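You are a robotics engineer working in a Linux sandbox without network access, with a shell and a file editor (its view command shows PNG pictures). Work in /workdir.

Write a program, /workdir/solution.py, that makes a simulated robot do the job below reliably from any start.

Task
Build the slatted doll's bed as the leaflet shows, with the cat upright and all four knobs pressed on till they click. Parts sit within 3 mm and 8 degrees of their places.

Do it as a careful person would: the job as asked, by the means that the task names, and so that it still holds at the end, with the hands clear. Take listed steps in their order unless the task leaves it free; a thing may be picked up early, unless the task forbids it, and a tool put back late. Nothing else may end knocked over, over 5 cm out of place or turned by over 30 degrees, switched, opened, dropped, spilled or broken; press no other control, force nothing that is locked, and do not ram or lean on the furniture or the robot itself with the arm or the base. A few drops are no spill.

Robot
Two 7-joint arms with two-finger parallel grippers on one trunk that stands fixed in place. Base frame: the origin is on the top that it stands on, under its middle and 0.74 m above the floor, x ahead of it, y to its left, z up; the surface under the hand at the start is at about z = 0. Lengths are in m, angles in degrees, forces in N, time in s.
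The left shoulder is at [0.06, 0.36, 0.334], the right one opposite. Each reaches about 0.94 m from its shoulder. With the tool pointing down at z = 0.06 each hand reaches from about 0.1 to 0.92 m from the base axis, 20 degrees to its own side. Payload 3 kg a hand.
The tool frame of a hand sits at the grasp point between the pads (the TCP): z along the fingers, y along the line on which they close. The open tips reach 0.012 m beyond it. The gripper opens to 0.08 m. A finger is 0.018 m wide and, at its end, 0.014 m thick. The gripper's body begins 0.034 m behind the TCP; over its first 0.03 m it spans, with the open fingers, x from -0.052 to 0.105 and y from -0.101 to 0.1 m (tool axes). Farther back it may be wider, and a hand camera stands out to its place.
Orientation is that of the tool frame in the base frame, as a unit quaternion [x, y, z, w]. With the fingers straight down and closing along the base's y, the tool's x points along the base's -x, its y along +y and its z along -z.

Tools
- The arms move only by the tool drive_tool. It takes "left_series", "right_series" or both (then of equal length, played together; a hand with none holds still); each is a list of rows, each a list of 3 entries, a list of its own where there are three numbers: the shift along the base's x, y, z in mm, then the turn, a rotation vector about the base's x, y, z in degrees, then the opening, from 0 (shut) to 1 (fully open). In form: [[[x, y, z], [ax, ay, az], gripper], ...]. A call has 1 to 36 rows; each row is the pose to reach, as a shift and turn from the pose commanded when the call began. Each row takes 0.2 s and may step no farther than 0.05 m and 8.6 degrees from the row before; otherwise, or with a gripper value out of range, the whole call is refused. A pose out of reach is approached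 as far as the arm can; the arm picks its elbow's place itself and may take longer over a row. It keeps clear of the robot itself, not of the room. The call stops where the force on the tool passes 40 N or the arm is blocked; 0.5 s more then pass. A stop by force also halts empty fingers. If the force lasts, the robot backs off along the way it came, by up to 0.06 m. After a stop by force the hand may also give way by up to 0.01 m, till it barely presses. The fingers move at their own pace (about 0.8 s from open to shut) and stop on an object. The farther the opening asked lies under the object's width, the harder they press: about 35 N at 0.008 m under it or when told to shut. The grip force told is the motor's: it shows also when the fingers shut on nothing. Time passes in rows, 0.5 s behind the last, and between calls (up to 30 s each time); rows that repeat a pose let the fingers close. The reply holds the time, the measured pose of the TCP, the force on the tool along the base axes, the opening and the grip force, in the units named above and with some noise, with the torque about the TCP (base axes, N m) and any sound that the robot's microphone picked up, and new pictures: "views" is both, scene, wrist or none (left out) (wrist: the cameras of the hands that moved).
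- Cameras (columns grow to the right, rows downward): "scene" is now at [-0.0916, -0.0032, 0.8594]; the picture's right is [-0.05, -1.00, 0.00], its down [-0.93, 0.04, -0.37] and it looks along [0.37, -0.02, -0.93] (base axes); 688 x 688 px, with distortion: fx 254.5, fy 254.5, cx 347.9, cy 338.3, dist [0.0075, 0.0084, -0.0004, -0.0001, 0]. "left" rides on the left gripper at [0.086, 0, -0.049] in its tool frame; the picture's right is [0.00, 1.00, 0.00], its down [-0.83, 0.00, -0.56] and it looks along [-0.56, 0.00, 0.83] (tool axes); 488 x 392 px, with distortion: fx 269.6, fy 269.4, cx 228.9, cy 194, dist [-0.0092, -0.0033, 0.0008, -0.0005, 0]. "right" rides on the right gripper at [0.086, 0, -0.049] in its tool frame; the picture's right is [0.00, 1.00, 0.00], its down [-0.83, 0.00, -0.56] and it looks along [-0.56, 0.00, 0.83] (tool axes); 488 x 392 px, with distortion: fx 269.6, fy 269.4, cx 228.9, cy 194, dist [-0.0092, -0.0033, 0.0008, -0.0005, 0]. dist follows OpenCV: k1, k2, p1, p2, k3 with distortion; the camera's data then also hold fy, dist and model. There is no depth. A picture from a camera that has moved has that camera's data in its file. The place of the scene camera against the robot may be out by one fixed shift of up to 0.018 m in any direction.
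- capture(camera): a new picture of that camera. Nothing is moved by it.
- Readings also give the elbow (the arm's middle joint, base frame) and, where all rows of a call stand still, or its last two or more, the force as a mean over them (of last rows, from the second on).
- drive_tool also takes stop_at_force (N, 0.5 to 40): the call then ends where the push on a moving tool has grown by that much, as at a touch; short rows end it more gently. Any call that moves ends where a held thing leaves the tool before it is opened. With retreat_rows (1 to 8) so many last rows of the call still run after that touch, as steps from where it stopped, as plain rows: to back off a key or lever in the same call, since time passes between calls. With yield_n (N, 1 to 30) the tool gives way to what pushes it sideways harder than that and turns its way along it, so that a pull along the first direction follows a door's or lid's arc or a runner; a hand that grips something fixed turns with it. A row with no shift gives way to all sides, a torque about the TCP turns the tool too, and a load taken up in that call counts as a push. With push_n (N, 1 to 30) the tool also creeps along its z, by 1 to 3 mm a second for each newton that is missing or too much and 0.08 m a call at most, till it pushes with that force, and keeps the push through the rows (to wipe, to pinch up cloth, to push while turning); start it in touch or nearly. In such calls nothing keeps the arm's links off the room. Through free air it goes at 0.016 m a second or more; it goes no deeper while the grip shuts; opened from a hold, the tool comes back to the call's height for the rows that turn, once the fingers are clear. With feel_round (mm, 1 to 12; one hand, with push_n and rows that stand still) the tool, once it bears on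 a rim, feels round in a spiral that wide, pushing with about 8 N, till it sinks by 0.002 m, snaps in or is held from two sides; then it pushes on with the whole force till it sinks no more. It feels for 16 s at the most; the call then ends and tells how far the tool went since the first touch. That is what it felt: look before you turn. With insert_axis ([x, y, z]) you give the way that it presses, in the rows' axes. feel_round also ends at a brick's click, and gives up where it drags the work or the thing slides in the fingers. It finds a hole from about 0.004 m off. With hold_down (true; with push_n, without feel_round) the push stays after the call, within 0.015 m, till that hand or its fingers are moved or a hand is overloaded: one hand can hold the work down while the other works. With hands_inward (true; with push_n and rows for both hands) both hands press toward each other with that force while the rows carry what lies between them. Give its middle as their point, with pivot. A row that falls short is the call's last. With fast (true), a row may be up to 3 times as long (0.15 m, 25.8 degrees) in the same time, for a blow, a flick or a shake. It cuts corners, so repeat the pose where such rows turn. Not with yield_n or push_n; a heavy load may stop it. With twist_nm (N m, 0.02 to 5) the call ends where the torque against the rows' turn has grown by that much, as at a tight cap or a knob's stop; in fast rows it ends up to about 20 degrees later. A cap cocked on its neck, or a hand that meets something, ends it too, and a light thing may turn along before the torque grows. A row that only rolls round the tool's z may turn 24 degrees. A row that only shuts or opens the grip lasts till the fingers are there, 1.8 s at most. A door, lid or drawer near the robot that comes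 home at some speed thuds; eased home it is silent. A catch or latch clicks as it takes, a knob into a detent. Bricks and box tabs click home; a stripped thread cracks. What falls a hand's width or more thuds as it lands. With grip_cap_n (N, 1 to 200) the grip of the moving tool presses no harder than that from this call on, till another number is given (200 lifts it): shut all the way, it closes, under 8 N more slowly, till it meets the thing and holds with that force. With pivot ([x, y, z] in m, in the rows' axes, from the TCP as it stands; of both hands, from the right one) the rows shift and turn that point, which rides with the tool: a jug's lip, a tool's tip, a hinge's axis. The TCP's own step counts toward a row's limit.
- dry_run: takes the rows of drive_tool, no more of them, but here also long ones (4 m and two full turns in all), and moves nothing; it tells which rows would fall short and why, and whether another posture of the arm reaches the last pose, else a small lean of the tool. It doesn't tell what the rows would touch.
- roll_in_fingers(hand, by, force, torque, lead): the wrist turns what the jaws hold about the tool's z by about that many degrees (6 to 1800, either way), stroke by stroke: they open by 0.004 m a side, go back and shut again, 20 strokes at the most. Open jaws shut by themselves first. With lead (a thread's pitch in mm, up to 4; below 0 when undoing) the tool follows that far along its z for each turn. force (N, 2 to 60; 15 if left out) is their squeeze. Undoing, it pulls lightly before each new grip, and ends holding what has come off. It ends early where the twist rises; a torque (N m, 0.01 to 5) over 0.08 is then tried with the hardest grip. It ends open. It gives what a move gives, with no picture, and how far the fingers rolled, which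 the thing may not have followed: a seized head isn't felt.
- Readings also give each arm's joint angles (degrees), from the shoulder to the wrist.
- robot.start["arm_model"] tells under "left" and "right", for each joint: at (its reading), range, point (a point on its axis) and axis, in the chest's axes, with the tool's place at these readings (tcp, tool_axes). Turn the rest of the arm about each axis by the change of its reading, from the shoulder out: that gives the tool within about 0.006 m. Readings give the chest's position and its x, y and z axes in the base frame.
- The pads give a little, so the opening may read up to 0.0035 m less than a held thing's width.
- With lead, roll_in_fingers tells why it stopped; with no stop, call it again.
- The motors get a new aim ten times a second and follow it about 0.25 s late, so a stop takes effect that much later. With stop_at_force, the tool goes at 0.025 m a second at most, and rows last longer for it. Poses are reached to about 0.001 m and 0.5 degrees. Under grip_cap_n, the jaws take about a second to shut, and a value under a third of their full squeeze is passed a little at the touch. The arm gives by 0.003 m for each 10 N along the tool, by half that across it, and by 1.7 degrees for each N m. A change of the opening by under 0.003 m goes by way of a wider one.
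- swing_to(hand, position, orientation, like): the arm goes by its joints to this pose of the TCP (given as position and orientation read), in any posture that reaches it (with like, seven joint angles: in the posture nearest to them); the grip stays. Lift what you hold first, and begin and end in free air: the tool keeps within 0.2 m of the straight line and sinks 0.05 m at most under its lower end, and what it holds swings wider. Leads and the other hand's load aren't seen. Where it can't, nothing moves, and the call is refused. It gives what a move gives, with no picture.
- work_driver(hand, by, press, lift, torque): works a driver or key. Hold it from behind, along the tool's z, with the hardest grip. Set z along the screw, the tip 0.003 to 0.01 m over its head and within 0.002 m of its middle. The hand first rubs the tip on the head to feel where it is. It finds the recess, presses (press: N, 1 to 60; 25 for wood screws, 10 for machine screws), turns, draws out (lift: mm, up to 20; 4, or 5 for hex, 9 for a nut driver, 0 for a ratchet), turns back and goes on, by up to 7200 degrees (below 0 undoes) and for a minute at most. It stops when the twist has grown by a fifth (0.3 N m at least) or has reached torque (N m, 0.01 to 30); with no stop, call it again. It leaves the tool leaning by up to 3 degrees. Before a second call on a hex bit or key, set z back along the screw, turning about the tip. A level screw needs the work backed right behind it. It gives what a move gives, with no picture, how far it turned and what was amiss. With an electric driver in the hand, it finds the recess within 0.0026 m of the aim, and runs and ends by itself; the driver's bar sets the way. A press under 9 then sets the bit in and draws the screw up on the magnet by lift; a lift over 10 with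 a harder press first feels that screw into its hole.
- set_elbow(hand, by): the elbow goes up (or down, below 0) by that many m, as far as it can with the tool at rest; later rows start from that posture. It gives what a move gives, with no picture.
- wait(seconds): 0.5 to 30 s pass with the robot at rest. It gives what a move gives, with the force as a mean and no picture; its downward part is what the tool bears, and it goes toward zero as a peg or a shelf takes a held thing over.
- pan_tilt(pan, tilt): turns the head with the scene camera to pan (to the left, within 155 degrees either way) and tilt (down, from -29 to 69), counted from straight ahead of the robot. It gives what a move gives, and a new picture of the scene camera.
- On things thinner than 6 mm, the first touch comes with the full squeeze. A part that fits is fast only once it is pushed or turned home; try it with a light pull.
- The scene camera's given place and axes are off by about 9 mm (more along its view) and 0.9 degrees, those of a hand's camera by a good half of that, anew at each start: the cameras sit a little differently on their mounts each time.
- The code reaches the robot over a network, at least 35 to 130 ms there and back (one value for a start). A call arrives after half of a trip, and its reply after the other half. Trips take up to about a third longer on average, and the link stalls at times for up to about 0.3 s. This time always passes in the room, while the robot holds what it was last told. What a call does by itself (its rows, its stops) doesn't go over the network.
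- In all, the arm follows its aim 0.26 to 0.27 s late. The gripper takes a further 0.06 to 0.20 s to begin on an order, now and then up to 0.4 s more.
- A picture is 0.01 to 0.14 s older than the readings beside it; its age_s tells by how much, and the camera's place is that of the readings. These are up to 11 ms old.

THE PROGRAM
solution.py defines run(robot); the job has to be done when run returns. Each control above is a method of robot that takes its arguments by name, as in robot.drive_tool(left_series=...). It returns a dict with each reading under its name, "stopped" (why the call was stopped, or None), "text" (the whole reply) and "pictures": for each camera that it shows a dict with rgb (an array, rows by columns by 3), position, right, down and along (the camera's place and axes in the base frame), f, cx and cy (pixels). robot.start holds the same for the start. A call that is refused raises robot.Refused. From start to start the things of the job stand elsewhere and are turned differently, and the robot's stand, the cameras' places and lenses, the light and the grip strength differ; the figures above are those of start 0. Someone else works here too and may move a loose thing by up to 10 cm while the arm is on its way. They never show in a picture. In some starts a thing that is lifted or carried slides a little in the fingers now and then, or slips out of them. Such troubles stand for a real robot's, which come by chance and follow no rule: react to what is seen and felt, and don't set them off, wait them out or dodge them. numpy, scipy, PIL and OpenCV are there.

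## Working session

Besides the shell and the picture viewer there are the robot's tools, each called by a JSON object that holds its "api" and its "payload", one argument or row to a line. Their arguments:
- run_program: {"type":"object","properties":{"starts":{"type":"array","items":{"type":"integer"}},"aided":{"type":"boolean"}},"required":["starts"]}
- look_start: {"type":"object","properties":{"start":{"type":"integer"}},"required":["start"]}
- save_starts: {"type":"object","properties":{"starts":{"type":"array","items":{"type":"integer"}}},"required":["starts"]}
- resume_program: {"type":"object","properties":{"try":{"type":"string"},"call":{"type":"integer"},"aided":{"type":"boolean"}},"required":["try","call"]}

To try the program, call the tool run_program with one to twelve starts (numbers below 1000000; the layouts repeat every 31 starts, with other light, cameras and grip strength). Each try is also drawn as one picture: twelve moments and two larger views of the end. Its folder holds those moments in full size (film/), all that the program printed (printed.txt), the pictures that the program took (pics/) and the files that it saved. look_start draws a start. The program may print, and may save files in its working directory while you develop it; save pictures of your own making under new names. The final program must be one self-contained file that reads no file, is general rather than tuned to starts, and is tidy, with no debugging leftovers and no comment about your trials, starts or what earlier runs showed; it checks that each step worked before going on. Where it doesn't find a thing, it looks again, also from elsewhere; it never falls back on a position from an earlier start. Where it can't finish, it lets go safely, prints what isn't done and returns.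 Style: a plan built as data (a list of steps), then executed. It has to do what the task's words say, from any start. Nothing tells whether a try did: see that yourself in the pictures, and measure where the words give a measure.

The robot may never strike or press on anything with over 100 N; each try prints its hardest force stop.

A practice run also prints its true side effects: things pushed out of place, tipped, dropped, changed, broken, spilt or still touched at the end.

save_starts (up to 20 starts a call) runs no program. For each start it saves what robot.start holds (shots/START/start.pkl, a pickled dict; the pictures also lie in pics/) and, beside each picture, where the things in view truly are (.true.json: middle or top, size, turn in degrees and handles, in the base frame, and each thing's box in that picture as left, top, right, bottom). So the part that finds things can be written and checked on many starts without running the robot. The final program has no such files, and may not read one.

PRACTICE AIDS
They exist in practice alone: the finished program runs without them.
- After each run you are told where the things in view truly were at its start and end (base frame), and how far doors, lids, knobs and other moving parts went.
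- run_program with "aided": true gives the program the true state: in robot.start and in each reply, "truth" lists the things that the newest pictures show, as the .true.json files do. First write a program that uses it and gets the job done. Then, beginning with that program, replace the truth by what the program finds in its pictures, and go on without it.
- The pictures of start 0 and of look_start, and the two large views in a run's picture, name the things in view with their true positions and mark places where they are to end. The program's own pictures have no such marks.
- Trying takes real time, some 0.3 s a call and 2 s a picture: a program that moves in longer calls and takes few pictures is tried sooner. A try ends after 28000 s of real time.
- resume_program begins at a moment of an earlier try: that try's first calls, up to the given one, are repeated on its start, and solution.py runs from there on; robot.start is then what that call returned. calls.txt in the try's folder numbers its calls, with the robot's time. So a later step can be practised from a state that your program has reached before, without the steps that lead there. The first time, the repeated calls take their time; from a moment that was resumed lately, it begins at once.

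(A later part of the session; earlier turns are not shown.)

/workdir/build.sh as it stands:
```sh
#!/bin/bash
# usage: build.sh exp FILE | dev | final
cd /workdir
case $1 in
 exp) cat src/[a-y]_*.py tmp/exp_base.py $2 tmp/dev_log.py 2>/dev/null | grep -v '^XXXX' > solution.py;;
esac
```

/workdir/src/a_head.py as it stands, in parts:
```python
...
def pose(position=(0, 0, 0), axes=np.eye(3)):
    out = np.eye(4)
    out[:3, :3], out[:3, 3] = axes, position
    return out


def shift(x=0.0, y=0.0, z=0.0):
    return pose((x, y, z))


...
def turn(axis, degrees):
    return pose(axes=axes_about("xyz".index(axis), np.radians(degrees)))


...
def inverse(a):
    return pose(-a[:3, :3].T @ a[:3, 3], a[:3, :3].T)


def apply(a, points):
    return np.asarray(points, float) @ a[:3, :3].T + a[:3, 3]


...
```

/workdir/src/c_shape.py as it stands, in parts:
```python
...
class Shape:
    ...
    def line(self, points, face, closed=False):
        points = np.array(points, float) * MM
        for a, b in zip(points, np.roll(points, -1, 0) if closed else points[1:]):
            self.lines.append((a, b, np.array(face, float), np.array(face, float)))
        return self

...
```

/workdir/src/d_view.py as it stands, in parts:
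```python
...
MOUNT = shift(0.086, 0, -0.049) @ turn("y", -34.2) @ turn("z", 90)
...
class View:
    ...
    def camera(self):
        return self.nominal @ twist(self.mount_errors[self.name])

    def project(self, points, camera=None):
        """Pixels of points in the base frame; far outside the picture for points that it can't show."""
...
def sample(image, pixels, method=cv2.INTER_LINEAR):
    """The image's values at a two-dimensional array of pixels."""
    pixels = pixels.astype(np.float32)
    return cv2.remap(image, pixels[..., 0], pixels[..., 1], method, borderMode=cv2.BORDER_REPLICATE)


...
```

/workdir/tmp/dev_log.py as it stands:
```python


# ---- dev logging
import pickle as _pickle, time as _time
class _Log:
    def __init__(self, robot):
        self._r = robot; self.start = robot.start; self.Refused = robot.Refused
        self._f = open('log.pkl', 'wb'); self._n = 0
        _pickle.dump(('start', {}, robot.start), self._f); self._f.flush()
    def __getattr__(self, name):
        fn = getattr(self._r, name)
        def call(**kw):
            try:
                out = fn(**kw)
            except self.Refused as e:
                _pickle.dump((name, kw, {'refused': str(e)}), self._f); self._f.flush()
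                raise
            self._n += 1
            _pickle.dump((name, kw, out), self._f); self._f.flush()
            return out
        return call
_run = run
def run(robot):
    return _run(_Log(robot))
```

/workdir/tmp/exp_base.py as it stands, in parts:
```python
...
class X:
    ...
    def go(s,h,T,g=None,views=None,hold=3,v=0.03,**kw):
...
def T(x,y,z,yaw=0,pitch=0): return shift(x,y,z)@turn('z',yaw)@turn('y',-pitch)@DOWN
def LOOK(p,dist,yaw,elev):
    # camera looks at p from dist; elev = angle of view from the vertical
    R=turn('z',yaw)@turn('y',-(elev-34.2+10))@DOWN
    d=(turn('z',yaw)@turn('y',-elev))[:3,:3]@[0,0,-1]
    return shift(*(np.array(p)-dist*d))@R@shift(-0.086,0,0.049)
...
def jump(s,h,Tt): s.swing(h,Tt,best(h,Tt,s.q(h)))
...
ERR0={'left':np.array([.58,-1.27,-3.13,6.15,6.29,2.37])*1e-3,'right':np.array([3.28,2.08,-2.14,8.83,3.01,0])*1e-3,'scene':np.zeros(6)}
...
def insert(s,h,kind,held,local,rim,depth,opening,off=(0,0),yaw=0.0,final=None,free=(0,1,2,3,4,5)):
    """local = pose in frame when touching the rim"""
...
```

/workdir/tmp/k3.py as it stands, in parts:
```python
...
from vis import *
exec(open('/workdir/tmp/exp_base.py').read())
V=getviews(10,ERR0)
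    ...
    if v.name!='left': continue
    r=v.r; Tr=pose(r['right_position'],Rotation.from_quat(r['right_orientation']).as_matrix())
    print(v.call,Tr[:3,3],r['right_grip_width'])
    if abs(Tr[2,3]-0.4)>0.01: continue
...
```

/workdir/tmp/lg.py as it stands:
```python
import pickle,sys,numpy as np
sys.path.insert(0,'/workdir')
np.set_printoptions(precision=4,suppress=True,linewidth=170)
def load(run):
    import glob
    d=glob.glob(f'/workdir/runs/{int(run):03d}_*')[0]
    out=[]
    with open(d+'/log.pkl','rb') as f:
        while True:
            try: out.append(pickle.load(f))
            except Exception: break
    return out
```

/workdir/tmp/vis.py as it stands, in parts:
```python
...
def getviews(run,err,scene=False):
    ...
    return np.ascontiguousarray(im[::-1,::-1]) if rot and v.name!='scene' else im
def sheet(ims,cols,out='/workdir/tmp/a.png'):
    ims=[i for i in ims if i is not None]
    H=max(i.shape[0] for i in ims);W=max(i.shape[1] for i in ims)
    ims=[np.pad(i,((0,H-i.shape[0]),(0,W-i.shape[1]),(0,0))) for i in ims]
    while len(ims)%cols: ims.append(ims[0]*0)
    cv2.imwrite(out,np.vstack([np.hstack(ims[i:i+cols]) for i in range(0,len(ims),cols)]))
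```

View /workdir/tmp/o0.png

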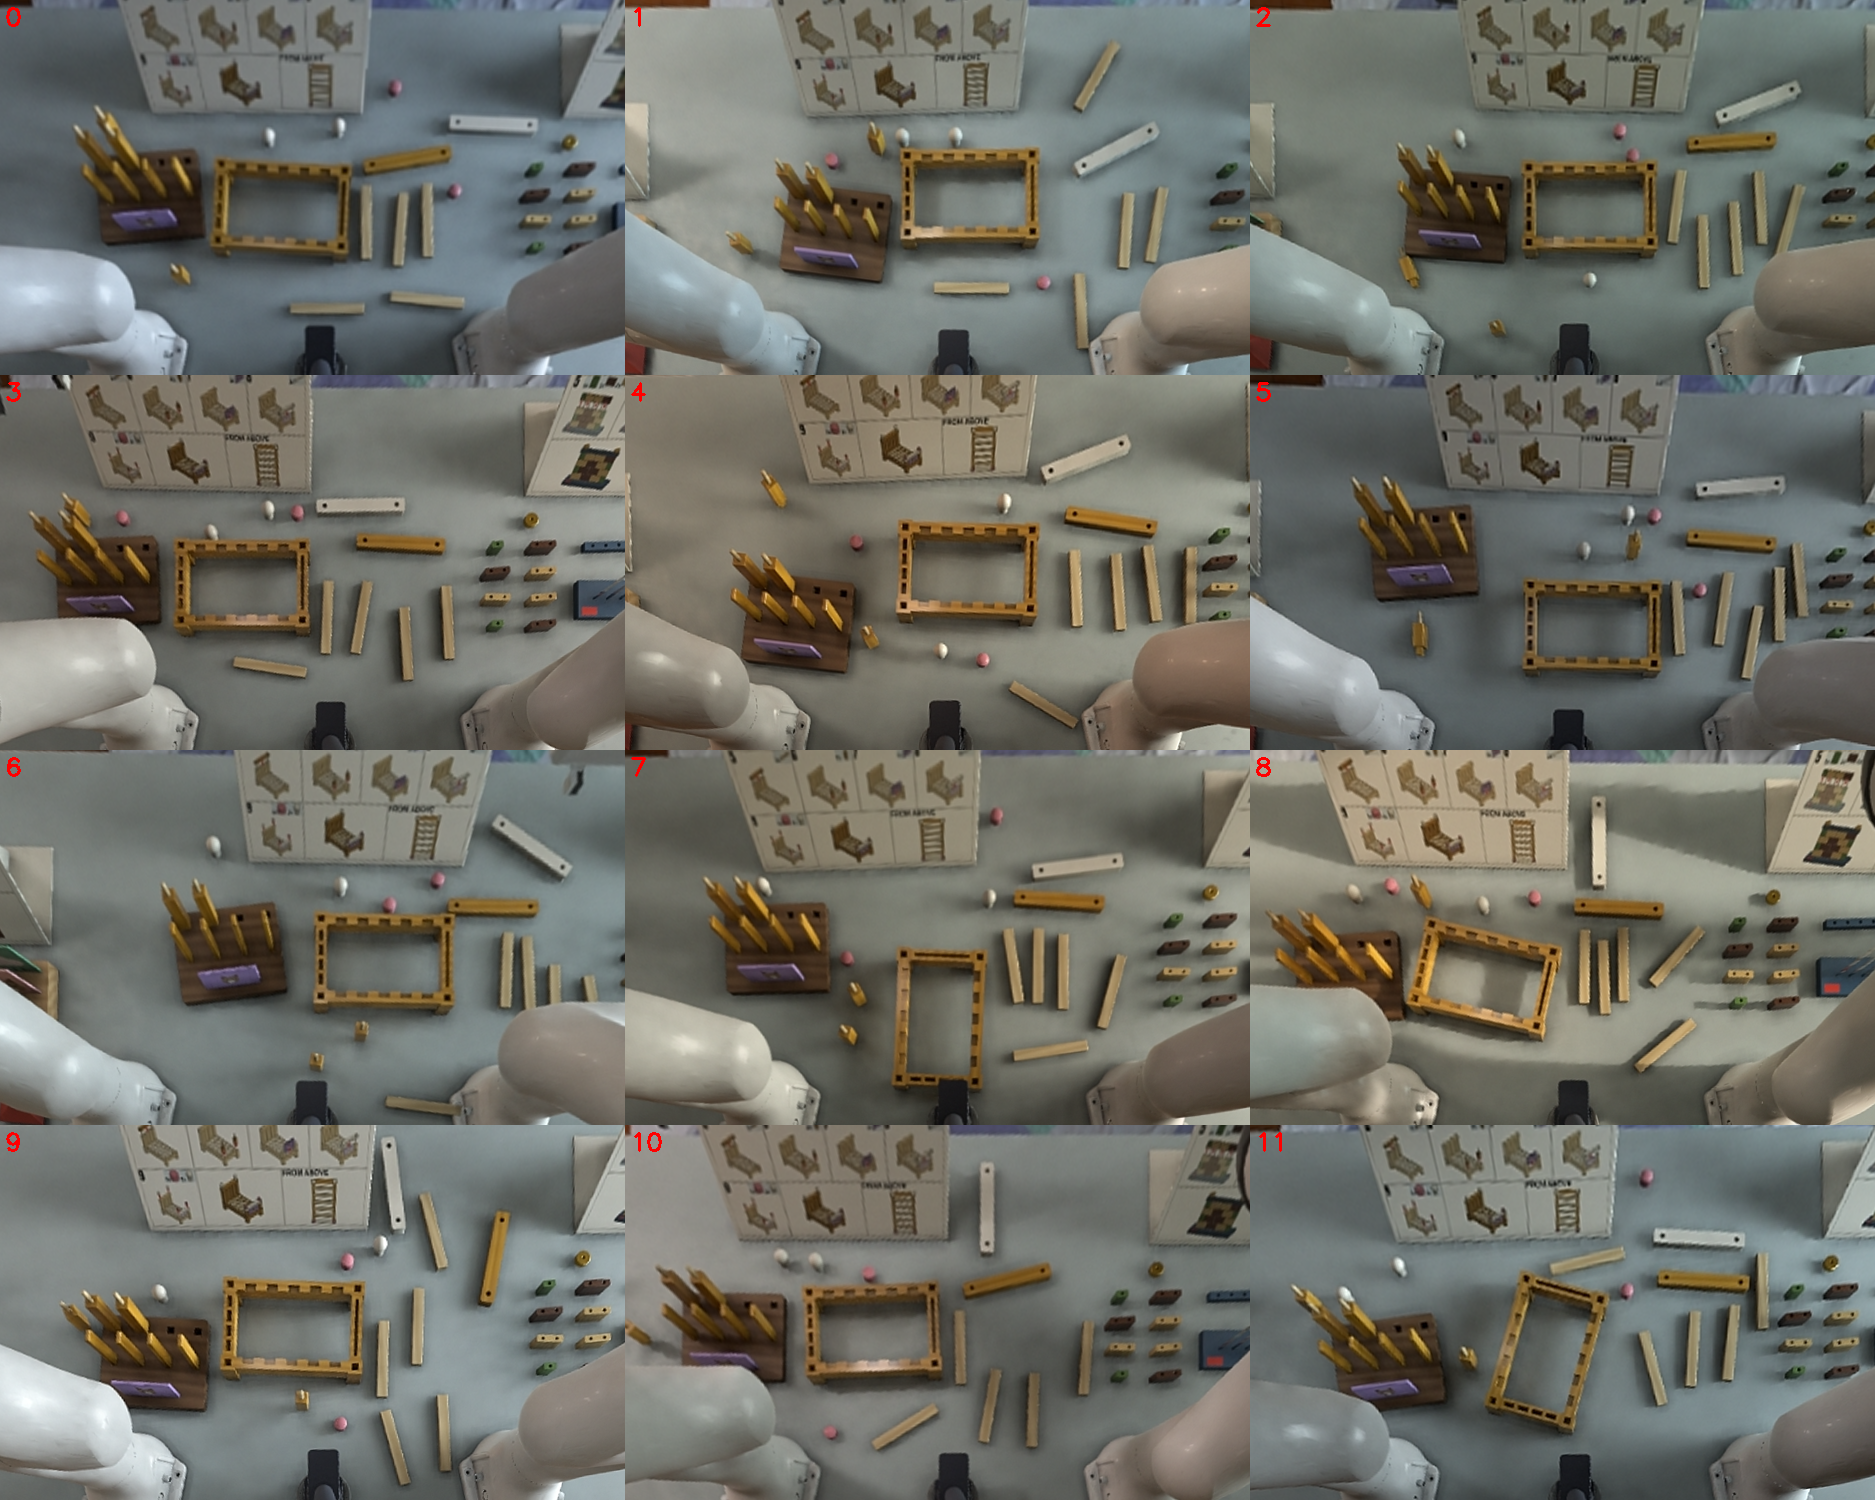

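View /workdir/tmp/o1.png

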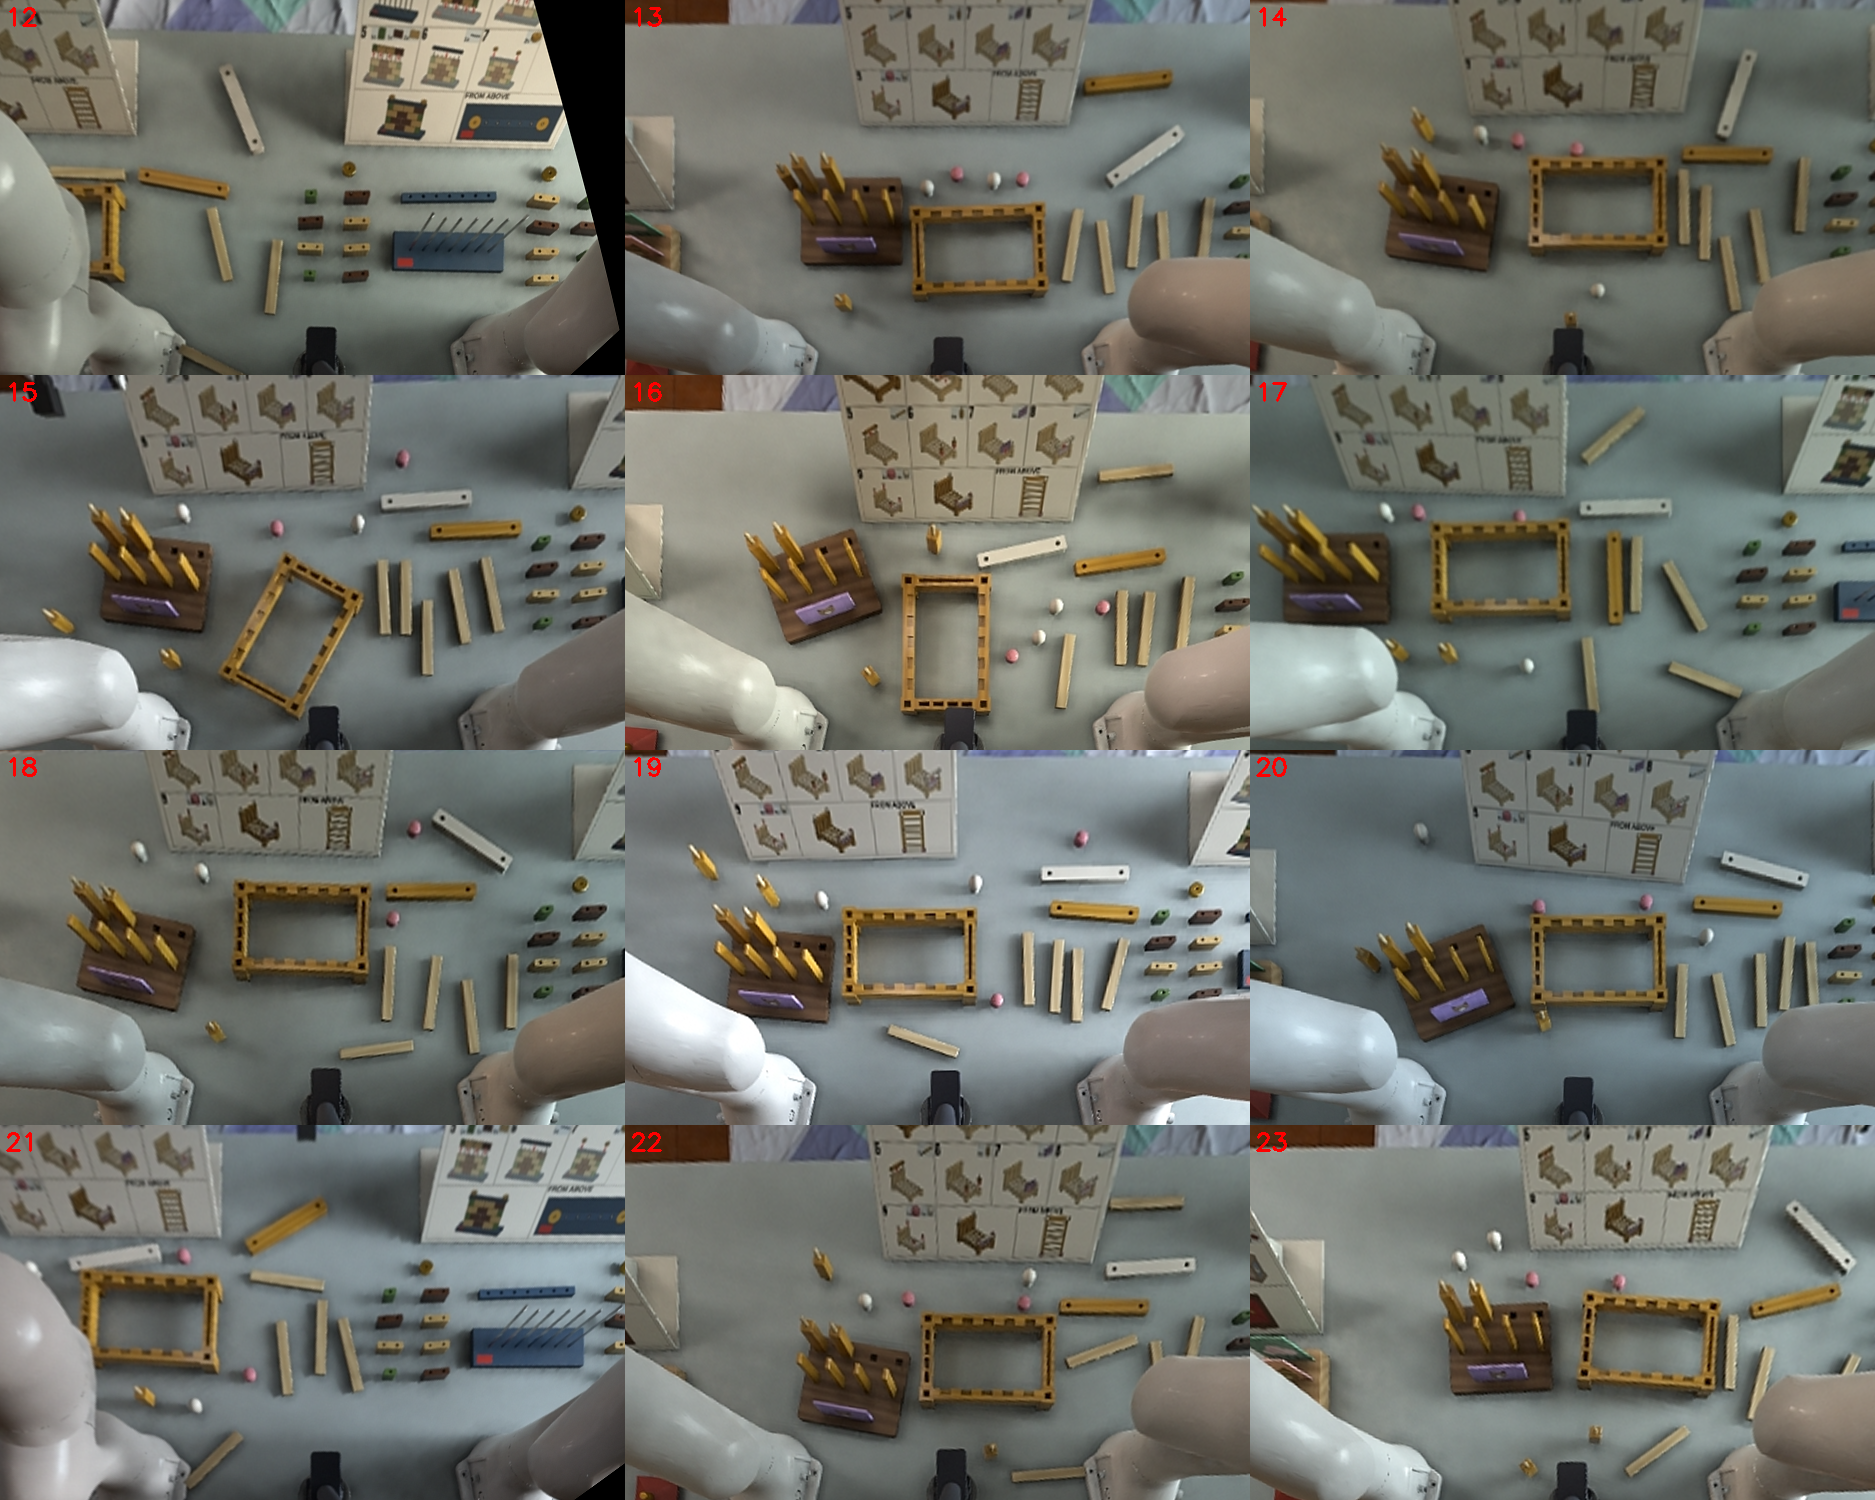

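View /workdir/tmp/o2.png

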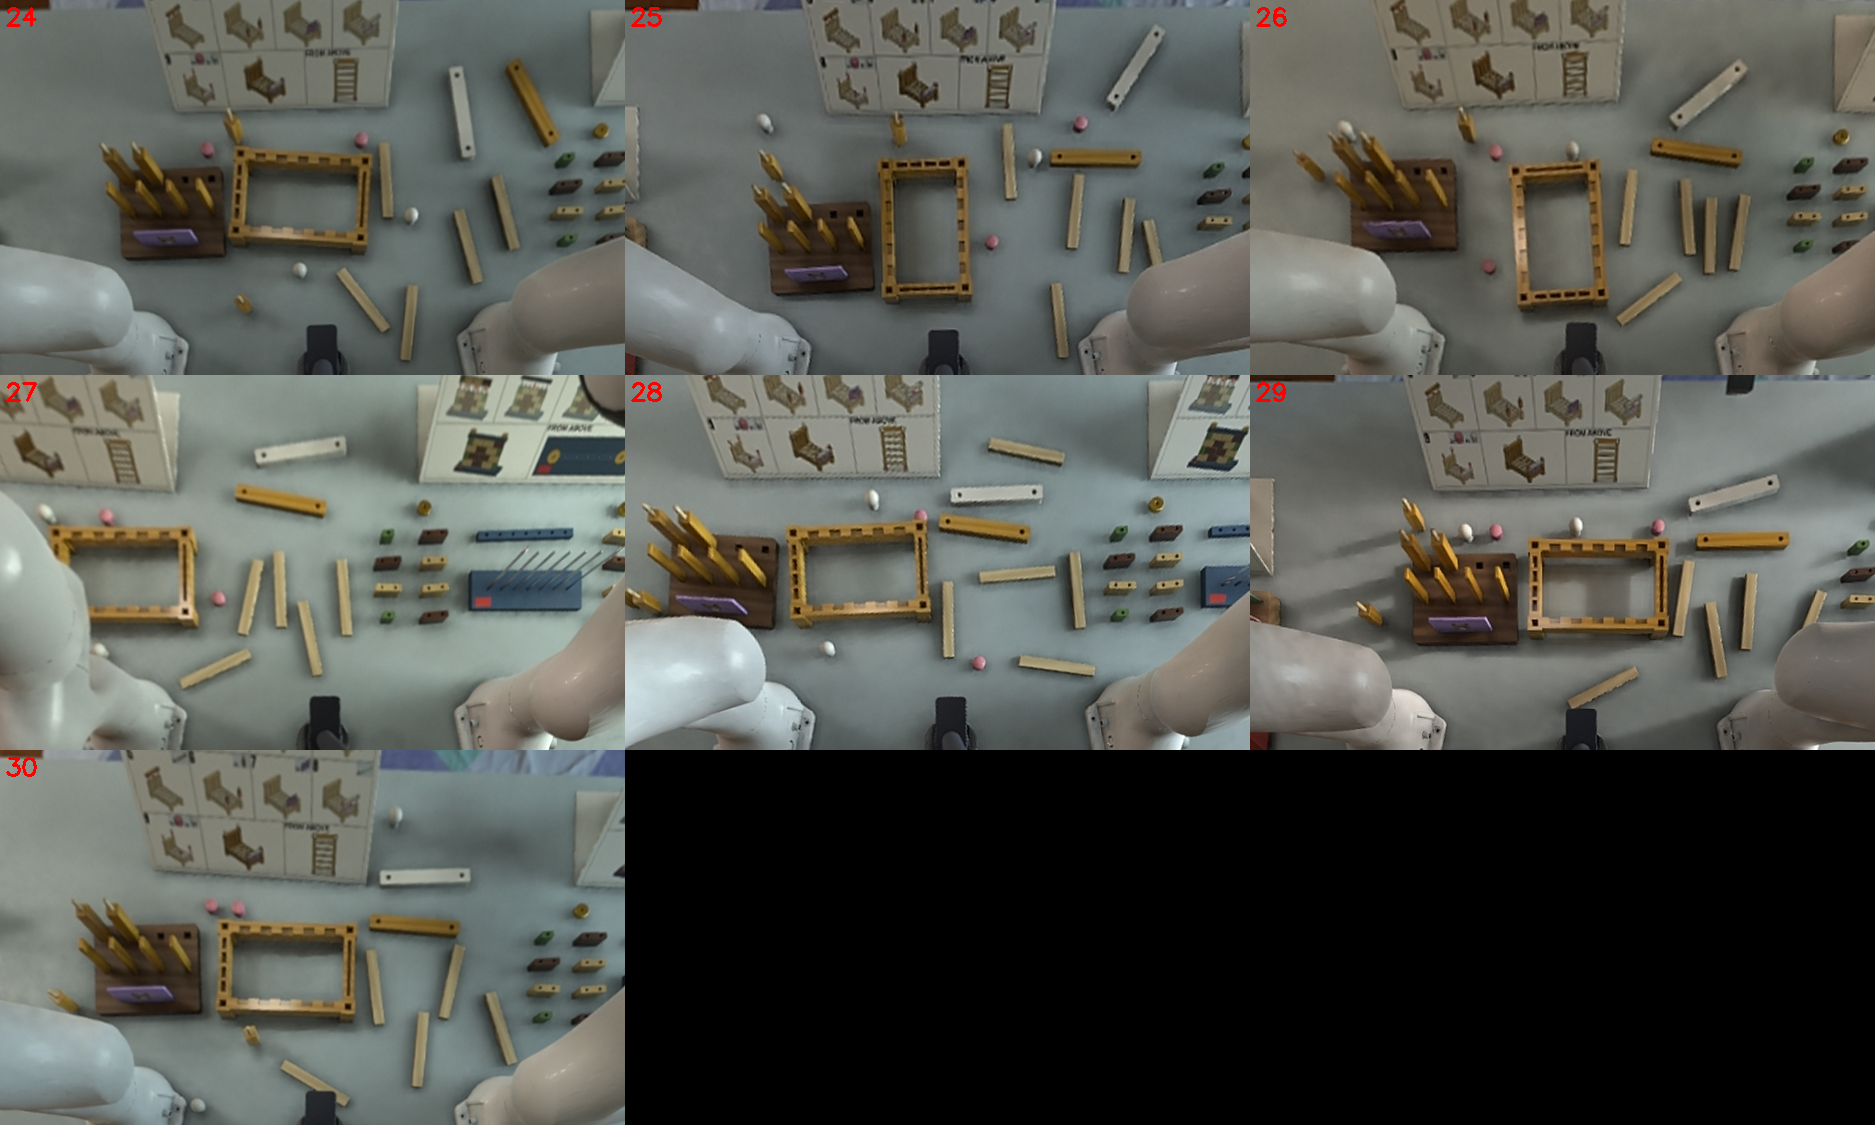

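```bash
cd /workdir && cat > tmp/e8.py <<'EOF'
def run(robot):
    x=X(robot); h='right'
    x.jump('left',T(0.40,0.35,0.40))
    P=np.array([0.33,-0.08,0.30])
    def L(d,z): return shift(P[0],P[1]+d,z)@turn('x',90)@turn('z',0)@inverse(MOUNT)
    x.jump(h,T(*P,90)); x.go(h,T(*P,90),g=0.4)
    x.jump('left',L(0.36,0.42))
    for yaw in (90,0,-90):
        x.jump(h,T(*P,yaw)); robot.capture(camera='left')
    x.jump(h,T(*P,90))
    x.jump('left',L(0.22,0.33)); robot.capture(camera='left')
    x.jump(h,T(*P,-90)); robot.capture(camera='left')
    x.jump('left',L(0.26,0.33)); x.jump(h,T(*P,0)); robot.capture(camera='left')
    x.jump('left',T(0.40,0.45,0.40))
    for p,d,yaw,el in (((0,0,0.08),0.33,150,60),((0,0,0.08),0.33,195,55),((0,0,0.3),0.45,160,85),((0.06,0.36,0.1),0.42,115,60)):
        x.jump(h,LOOK(p,d,yaw,el)); robot.capture(camera=h)
    robot.capture(camera='scene')
EOF
./build.sh exp tmp/e8.py
```

```text
(no output)
```

{"api": "run_program", "payload": {
  "starts": [0]
}}

```text
start 0: the program ran to its end; ended at 47 s after 28 calls; force stops 0; side effects: none; picture: runs/012_start0/film.png
truly, at the start (base frame, m): doll bed frame middle [0.315, 0.071, 0.025], turned -93.0 degrees; bed lath middle [0.301, -0.094, 0.006], turned -90.0 degrees; bed lath middle [0.286, -0.163, 0.006], turned -95.0 degrees; bed lath middle [0.305, -0.217, 0.006], turned -90.0 degrees; bed lath middle [0.129, -0.014, 0.006], turned 0.0 degrees; bed lath middle [0.146, -0.214, 0.006], turned 174.0 degrees; headboard slat middle [0.346, 0.407, 0.06], turned -85.0 degrees; headboard slat middle [0.35, 0.356, 0.06], turned -85.0 degrees; headboard slat middle [0.354, 0.304, 0.06], turned -85.0 degrees; headboard slat middle [0.358, 0.252, 0.06], turned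 -85.0 degrees; footboard panel middle [0.29, 0.327, 0.04], turned -85.0 degrees; tall bed post middle [0.407, 0.412, 0.069], turned -85.0 degrees; tall bed post middle [0.412, 0.361, 0.069], turned -85.0 degrees; head rail middle [0.425, -0.178, 0.008], turned -170.0 degrees; short bed post middle [0.474, 0.4, 0.043], turned -10.0 degrees; short bed post middle [0.187, 0.266, 0.043], turned -83.0 degrees
truly, at the end (base frame, m): doll bed frame middle [0.315, 0.071, 0.025], turned -93.0 degrees; bed lath middle [0.301, -0.094, 0.006], turned -90.0 degrees; bed lath middle [0.286, -0.163, 0.006], turned -95.0 degrees; bed lath middle [0.305, -0.217, 0.006], turned -90.0 degrees; bed lath middle [0.129, -0.014, 0.006], turned 0.0 degrees; bed lath middle [0.146, -0.214, 0.006], turned 174.0 degrees; headboard slat middle [0.346, 0.407, 0.06], turned -85.0 degrees; headboard slat middle [0.35, 0.356, 0.06], turned -85.0 degrees; headboard slat middle [0.354, 0.304, 0.06], turned -85.0 degrees; headboard slat middle [0.358, 0.252, 0.06], turned -85.0 degrees; footboard panel middle [0.29, 0.327, 0.04], turned -85.0 degrees; tall bed post middle [0.407, 0.412, 0.069], turned -85.0 degrees; tall bed post middle [0.412, 0.361, 0.069], turned -85.0 degrees; head rail middle [0.425, -0.178, 0.008], turned -170.0 degrees; short bed post middle [0.474, 0.4, 0.043], turned -10.0 degrees; short bed post middle [0.187, 0.266, 0.043], turned -83.0 degrees
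  2.3 150.    1.   55.8  45.1] [ 45.9402 -25.7654   0.0987 149.9401   0.0519  55.8253  46.    ] None 2.8999999999999986
swing right [ 0.33 -0.08  0.3 ] err [ 0.   0.3 -0.4] [ 0.08  0.08 -0.16] [-13.4 -45.   54.7 147.3  38.6  68.  105.2] [-12.0251 -43.7607  53.6964 147.5187  37.2391  67.0865 106.    ] None 2.700000000000001
swing right [ 0.33 -0.08  0.3 ] err [ 0.  -0.2 -0.7] [-0.08  0.08  0.  ] [ 45.9 -25.7   0.1 149.9   0.1  55.9 -44.1] [ 45.9402 -25.7654   0.0987 149.9401   0.0519  55.8253 -44.    ] None 4.299999999999999
swing left [0.33   0.0511 0.3736] err [-0.3    -0.1339 -0.3868] [ 0.06 -0.07  0.04] [  41.3  -39.4   -2.1  160.6   70.4   41.4 -100. ] [  41.4292  -39.4323   -2.3182  160.5382   70.347    41.3582 -100.    ] None 1.8000000000000007
swing right [ 0.33 -0.08  0.3 ] err [ 0.  -0.3  0.1] [ 0.    0.16 -0.08] [  99.4  -40.1  -50.   148.   -33.    64.6 -197.2] [ 101.2679  -41.3797  -51.4934  147.8328  -34.6711   65.4146 -196.    ] None 4.399999999999999
swing left [0.33   0.0911 0.3736] err [-0.4    -0.0339  0.2132] [-0.01  0.   -0.  ] [ 34.9 -45.   -3.7 163.8  65.5  47.7 -99.9] [  34.5193  -44.8694   -3.4829  163.7504   65.6949   47.9074 -100.    ] None 1.0
swing right [ 0.33 -0.08  0.3 ] err [-0.1  0.  -0.1] [ 0.    0.   -0.11] [ 44.4 -25.8   1.7 150.    0.8  55.8  45.5] [ 45.9402 -25.7654   0.0987 149.9401   0.0519  55.8253  46.    ] None 6.5
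swing left [0.4  0.45 0.4 ] err [-0.3  0.4 -0.2] [-0.    0.11  0.34] [-12.9 -37.7  -1.7 143.9  -1.1  73.9 -13.6] [-13.165  -37.7359  -1.36   143.8517  -0.8664  73.8781 -14.    ] None 2.8000000000000043
swing right [ 0.1623 -0.0937  0.2556] err [ 0.0294 -0.013   0.2358] [-0.07 -0.07  0.04] [  51.2  -40.    -1.7  169.1   38.5   63.8 -121.4] [  50.3731  -39.8209   -0.8455  169.0242   39.1064   64.1994 -122.    ] None 4.699999999999996
swing right [0.1655 0.0444 0.2712] err [-0.1206  0.3489 -0.3269] [-0.15  0.06  0.05] [  52.7   -6.4   12.5  134.5   25.4   74.6 -142. ] [  52.5019   -6.5826   12.7309  134.6257   25.4882   74.5085 -142.    ] None 1.8000000000000043
swing right [ 0.3416 -0.1243  0.3904] err [ 0.0668  0.0443 -0.0863] [ 0.1  -0.03 -0.1 ] [  10.3   -6.8    8.1  124.2   36.6  112.6 -143.8] [   8.0013   -6.8039   10.3146  124.1588   36.6956  112.8704 -144.    ] None 2.0999999999999943
swing right [0.1721 0.1195 0.3206] err [-0.4275  0.0582  0.2358] [ 0.15 -0.1  -0.16] [ 68.7 -17.3   5.5 146.7  50.6  31.7 -80.3] [ 69.7698 -17.2117   4.2547 146.6878  49.9333  31.7538 -80.    ] None 2.700000000000003
```

```bash
cd /workdir && cat > tmp/k4.py <<'EOF'
import sys; sys.path.insert(0,'/workdir/tmp')
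from vis import *
exec(open('/workdir/tmp/exp_base.py').read())
V=getviews(12,ERR0)[2:]
def rect(v,Tr,ax,lo,hi,zlo,zhi,s,step):
    xs,zs=np.meshgrid(np.arange(lo*s,hi*s)/s,np.arange(zlo*s,zhi*s)/s)
    P=np.zeros(xs.shape+(3,)); P[...,ax]=xs; P[...,2]=zs
    im=sample(v.rgb[...,::-1].copy(),v.project(apply(Tr,P/1000)),cv2.INTER_CUBIC)
    im=(255*(im/255.)**0.6).astype('u1'); ov=im.copy()
    for k in range(-(-lo//step)*step,hi,step): cv2.line(ov,(int((k-lo)*s),0),(int((k-lo)*s),2000),(0,0,255),1); cv2.putText(im,str(k),(int((k-lo)*s),10),0,0.35,(0,255,0),1);cv2.putText(ov,str(k),(int((k-lo)*s),10),0,0.35,(0,255,0),1)
    for k in range(-(-zlo//step)*step,zhi,step): cv2.line(ov,(0,int((k-zlo)*s)),(3000,int((k-zlo)*s)),(0,0,255),1); cv2.putText(im,str(k),(0,int((k-zlo)*s)),0,0.35,(0,255,0),1);cv2.putText(ov,str(k),(0,int((k-zlo)*s)),0,0.35,(0,255,0),1)
    return cv2.addWeighted(im,0.65,ov,0.35,0)
ims=[];ims2=[]
for i,v in enumerate(V[:6]):
    r=v.r; Tr=pose(r['right_position'],Rotation.from_quat(r['right_orientation']).as_matrix())
    ax=0 if abs(Tr[0,0])>0.5 else 1
    print(i,ax,apply(inverse(Tr),v.camera[:3,3]),r['right_grip_width'])
    if i<3: ims.append(rect(v,Tr,ax,-150,150,-330,20,2,20))
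    elif i==3: ims2.append(rect(v,Tr,ax,-10,110,-80,20,7,10))
    elif i==5: ims2.append(rect(v,Tr,ax,-60,110,-80,20,7,10))
a=np.hstack(ims); b=np.hstack(ims2); W=max(a.shape[1],b.shape[1])
cv2.imwrite('/workdir/tmp/a.png',np.vstack([np.pad(i,((0,0),(0,W-i.shape[1]),(0,0))) for i in (a,b)]))
sheet([np.ascontiguousarray((255*(v.rgb[::-1,::-1,::-1]/255.)**0.7).astype('u1')) for v in V[6:]],4,'/workdir/tmp/b.png')
EOF
python3 tmp/k4.py
```

```text
0 1 [-0.3628 -0.0009 -0.1205] 0.0317
1 0 [-0.0012  0.363  -0.1205] 0.0317
2 1 [ 0.3632 -0.0007 -0.119 ] 0.0317
3 1 [-0.2234  0.0004 -0.0294] 0.0317
4 1 [ 0.2237 -0.0001 -0.0286] 0.0317
5 0 [ 0.      0.2632 -0.0292] 0.0317
```

View /workdir/tmp/a.png

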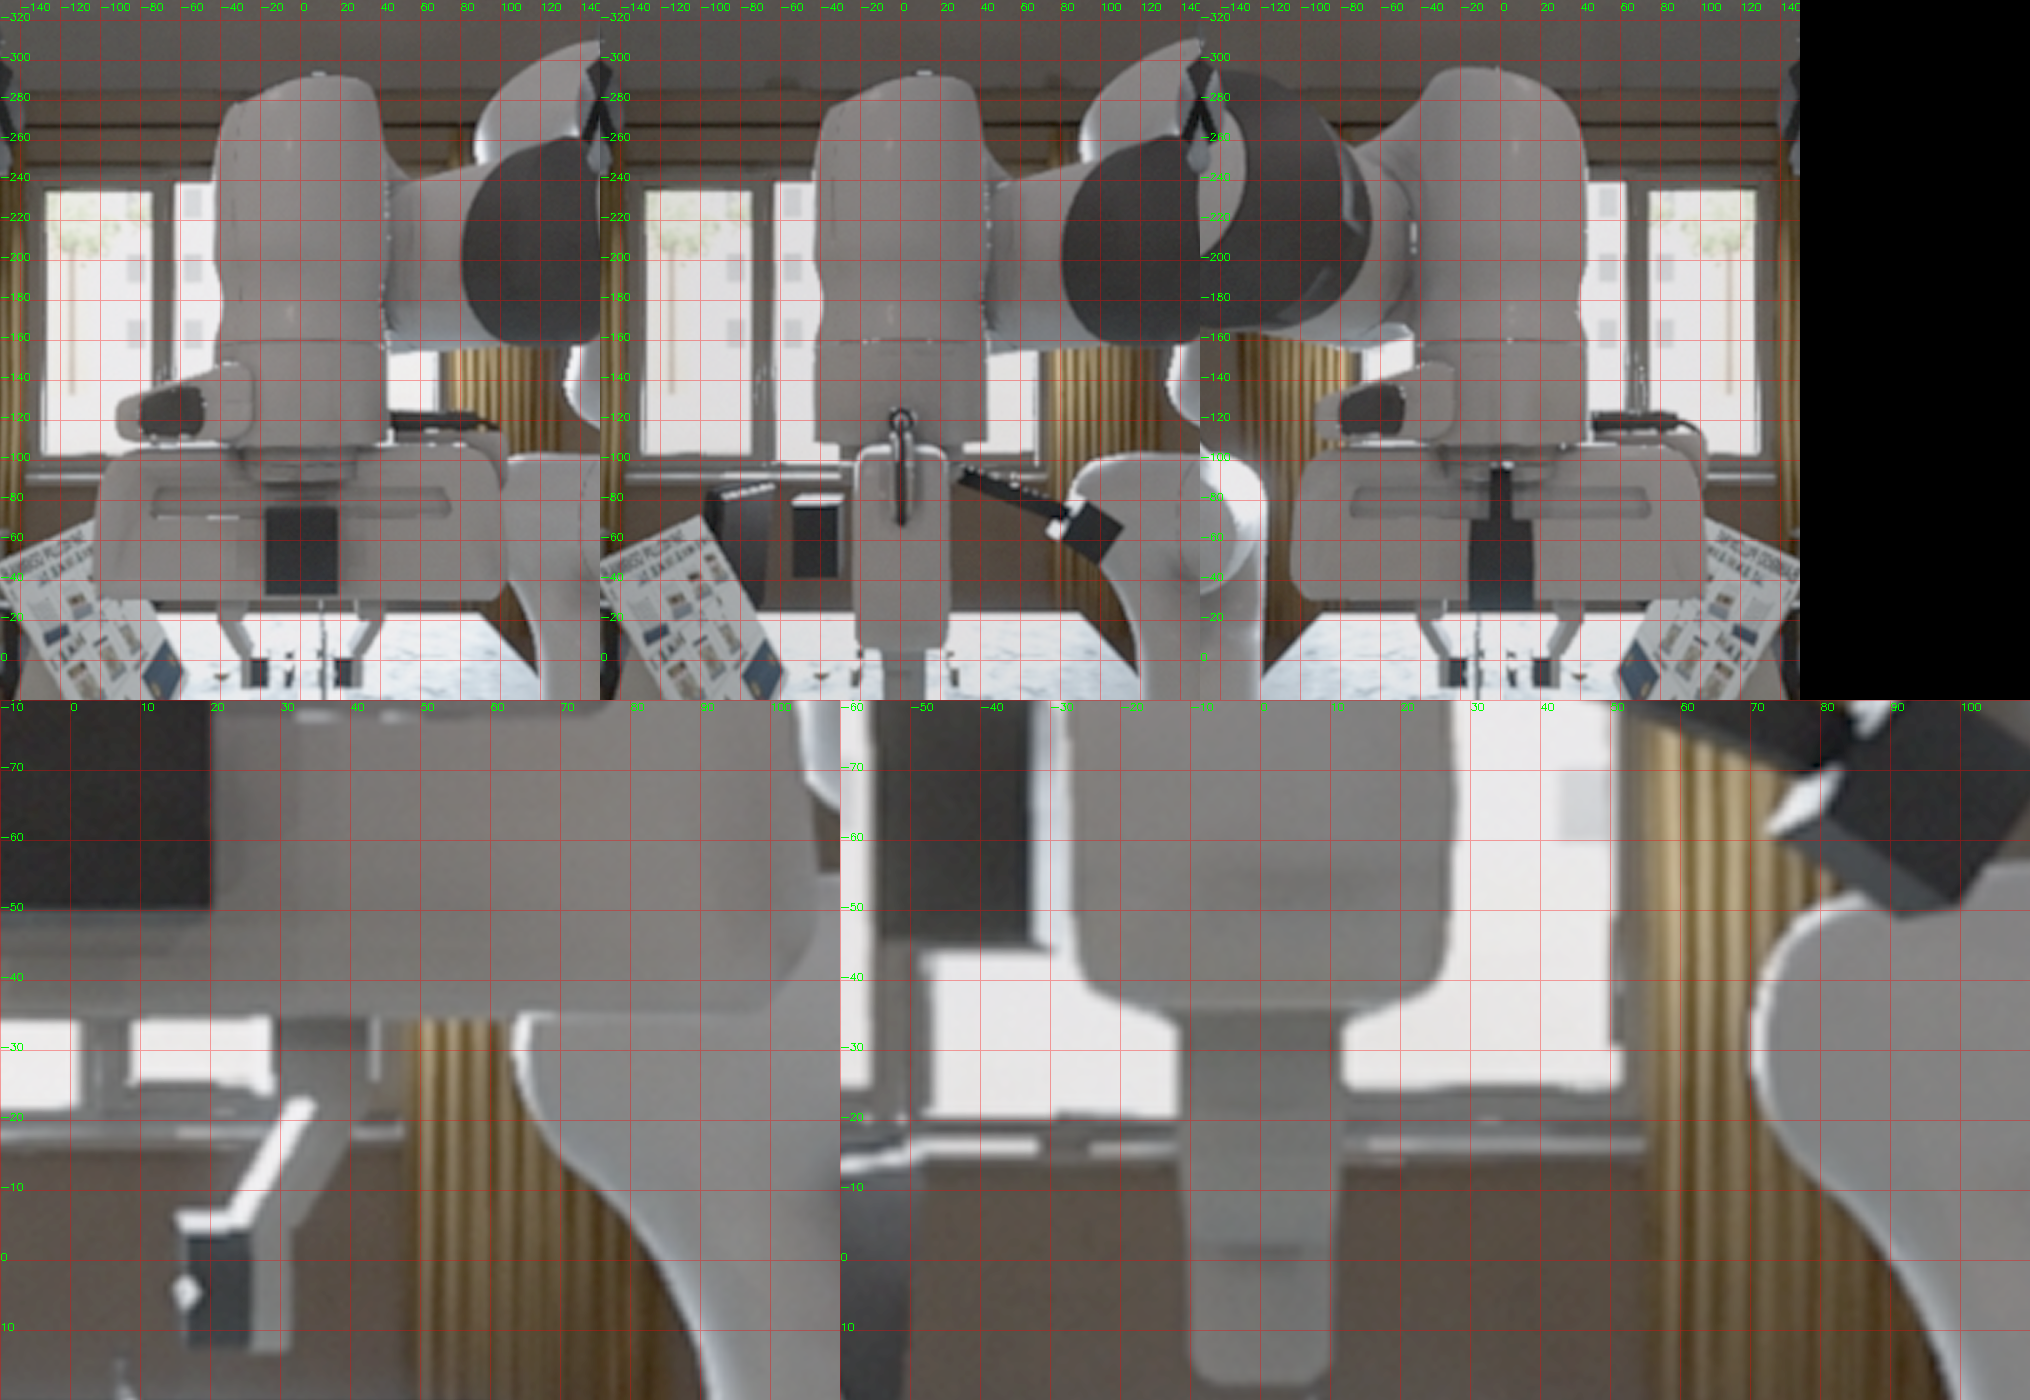

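View /workdir/tmp/b.png

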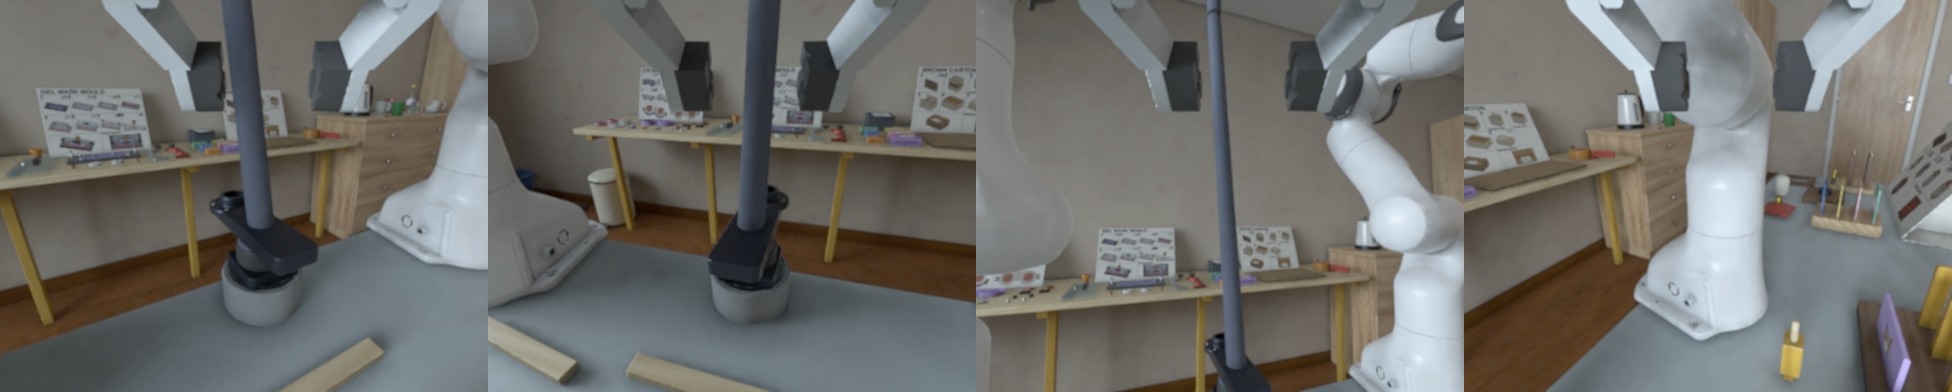

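```bash
cd /workdir && python3 - <<'EOF'
import pickle,numpy as np
for s in (0,7,12,16,21):
    st=pickle.load(open(f'shots/{s}/start.pkl','rb'))
    print(s,st['head pan, tilt'],np.round(st['pictures']['scene']['position'],4),st['left_position'],st['right_position'])
print(st.keys())
EOF
cat > tmp/e9.py <<'EOF'
def run(robot):
    x=X(robot); h='right'
    x.jump('left',T(0.40,0.45,0.40))
    x.jump(h,LOOK((0,0,0.10),0.33,135,70))
    for pan,tilt in ((0,68),(0,20),(0,-29),(90,68),(-90,68),(155,68),(0,68)):
        r=robot.pan_tilt(pan=pan,tilt=tilt); print(pan,tilt,np.round(r['pictures']['scene']['position'],4),r['t']); robot.capture(camera=h)
    x.jump(h,LOOK((0,0,0.10),0.3,200,45)); robot.capture(camera=h)
EOF
./build.sh exp tmp/e9.py
```

```text
0 [-2.7, 68.0] [-0.0916 -0.0032  0.8594] [0.4958, 0.2882, 0.3591] [0.5433, -0.173, 0.2699]
7 [7.1, 60.6] [-0.0796  0.01    0.869 ] [0.5563, 0.2862, 0.3059] [0.5613, -0.1556, 0.3679]
12 [40.2, 62.7] [-0.1007  0.0502  0.8662] [0.0689, 0.7799, 0.3276] [0.5746, 0.0863, 0.328]
16 [-4.4, 62.4] [-0.0821 -0.0059  0.8665] [0.6132, 0.1852, 0.3566] [0.5769, -0.2778, 0.264]
21 [33.0, 56.7] [-0.0869  0.0475  0.8748] [0.0689, 0.7799, 0.3674] [0.5213, 0.0359, 0.2665]
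dict_keys(['stopped', 'text', 't', 'left_position', 'left_orientation', 'left_ft_force', 'left_ft_torque', 'left_grip_width', 'left_finger_force', 'left_joint angles', 'left_elbow', 'right_position', 'right_orientation', 'right_ft_force', 'right_ft_torque', 'right_grip_width', 'right_finger_force', 'right_joint angles', 'right_elbow', 'chest position', 'chest axes', 'head pan, tilt', 'pictures', 'arm_model'])
```

{"api": "run_program", "payload": {
  "starts": [0]
}}

```text
start 0: the program ran to its end; ended at 23 s after 18 calls; force stops 0; side effects: none; picture: runs/013_start0/film.png
truly, at the start (base frame, m): doll bed frame middle [0.315, 0.071, 0.025], turned -93.0 degrees; bed lath middle [0.301, -0.094, 0.006], turned -90.0 degrees; bed lath middle [0.286, -0.163, 0.006], turned -95.0 degrees; bed lath middle [0.305, -0.217, 0.006], turned -90.0 degrees; bed lath middle [0.129, -0.014, 0.006], turned 0.0 degrees; bed lath middle [0.146, -0.214, 0.006], turned 174.0 degrees; headboard slat middle [0.346, 0.407, 0.06], turned -85.0 degrees; headboard slat middle [0.35, 0.356, 0.06], turned -85.0 degrees; headboard slat middle [0.354, 0.304, 0.06], turned -85.0 degrees; headboard slat middle [0.358, 0.252, 0.06], turned -85.0 degrees; footboard panel middle [0.29, 0.327, 0.04], turned -85.0 degrees; tall bed post middle [0.407, 0.412, 0.069], turned -85.0 degrees; tall bed post middle [0.412, 0.361, 0.069], turned -85.0 degrees; head rail middle [0.425, -0.178, 0.008], turned -170.0 degrees; short bed post middle [0.474, 0.4, 0.043], turned -10.0 degrees; short bed post middle [0.187, 0.266, 0.043], turned -83.0 degrees
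truly, at the end (base frame, m): doll bed frame middle [0.315, 0.071, 0.025], turned -93.0 degrees; bed lath middle [0.301, -0.094, 0.006], turned -90.0 degrees; bed lath middle [0.286, -0.163, 0.006], turned -95.0 degrees; bed lath middle [0.305, -0.217, 0.006], turned -90.0 degrees; bed lath middle [0.129, -0.014, 0.006], turned 0.0 degrees; bed lath middle [0.146, -0.214, 0.006], turned 174.0 degrees; headboard slat middle [0.346, 0.407, 0.06], turned -85.0 degrees; headboard slat middle [0.35, 0.356, 0.06], turned -85.0 degrees; headboard slat middle [0.354, 0.304, 0.06], turned -85.0 degrees; headboard slat middle [0.358, 0.252, 0.06], turned -85.0 degrees; footboard panel middle [0.29, 0.327, 0.04], turned -85.0 degrees; tall bed post middle [0.407, 0.412, 0.069], turned -85.0 degrees; tall bed post middle [0.412, 0.361, 0.069], turned -85.0 degrees; short bed post middle [0.474, 0.4, 0.043], turned -10.0 degrees; short bed post middle [0.187, 0.266, 0.043], turned -83.0 degrees; ball knob middle [0.485, -0.04, 0.017], turned 180.0 degrees
swing left [0.4  0.45 0.4 ] err [ 1.3  0.2 -0.3] [0. 0. 0.] [-12.6 -37.5  -1.8 143.7  -1.2  73.8 -13.7] [-13.165  -37.7359  -1.36   143.8517  -0.8664  73.8781 -14.    ] None 2.1
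refused it found no way there; nothing moved
0 68 [-0.0915 -0.      0.8594] 3.2
0 20 [-0.0379 -0.0001  0.9442] 4.9
0 -29 [-0.0658 -0.      1.0416] 6.5
90 68 [-0.1601  0.0683  0.8593] 8.8
-90 68 [-0.16   -0.0683  0.8593] 12.0
155 68 [-0.2217  0.0293  0.8593] 16.0
0 68 [-0.0916  0.0001  0.8593] 18.9
swing right [0.1074 0.0391 0.2969] err [-0.1414  0.1945  0.3352] [ 0.17 -0.18 -0.12] [  79.   -16.3   -2.9  140.7   17.6   68.1 -131.9] [  79.4762  -16.1506   -3.3604  140.5714   17.5295   68.3626 -132.    ] None 21.2
```

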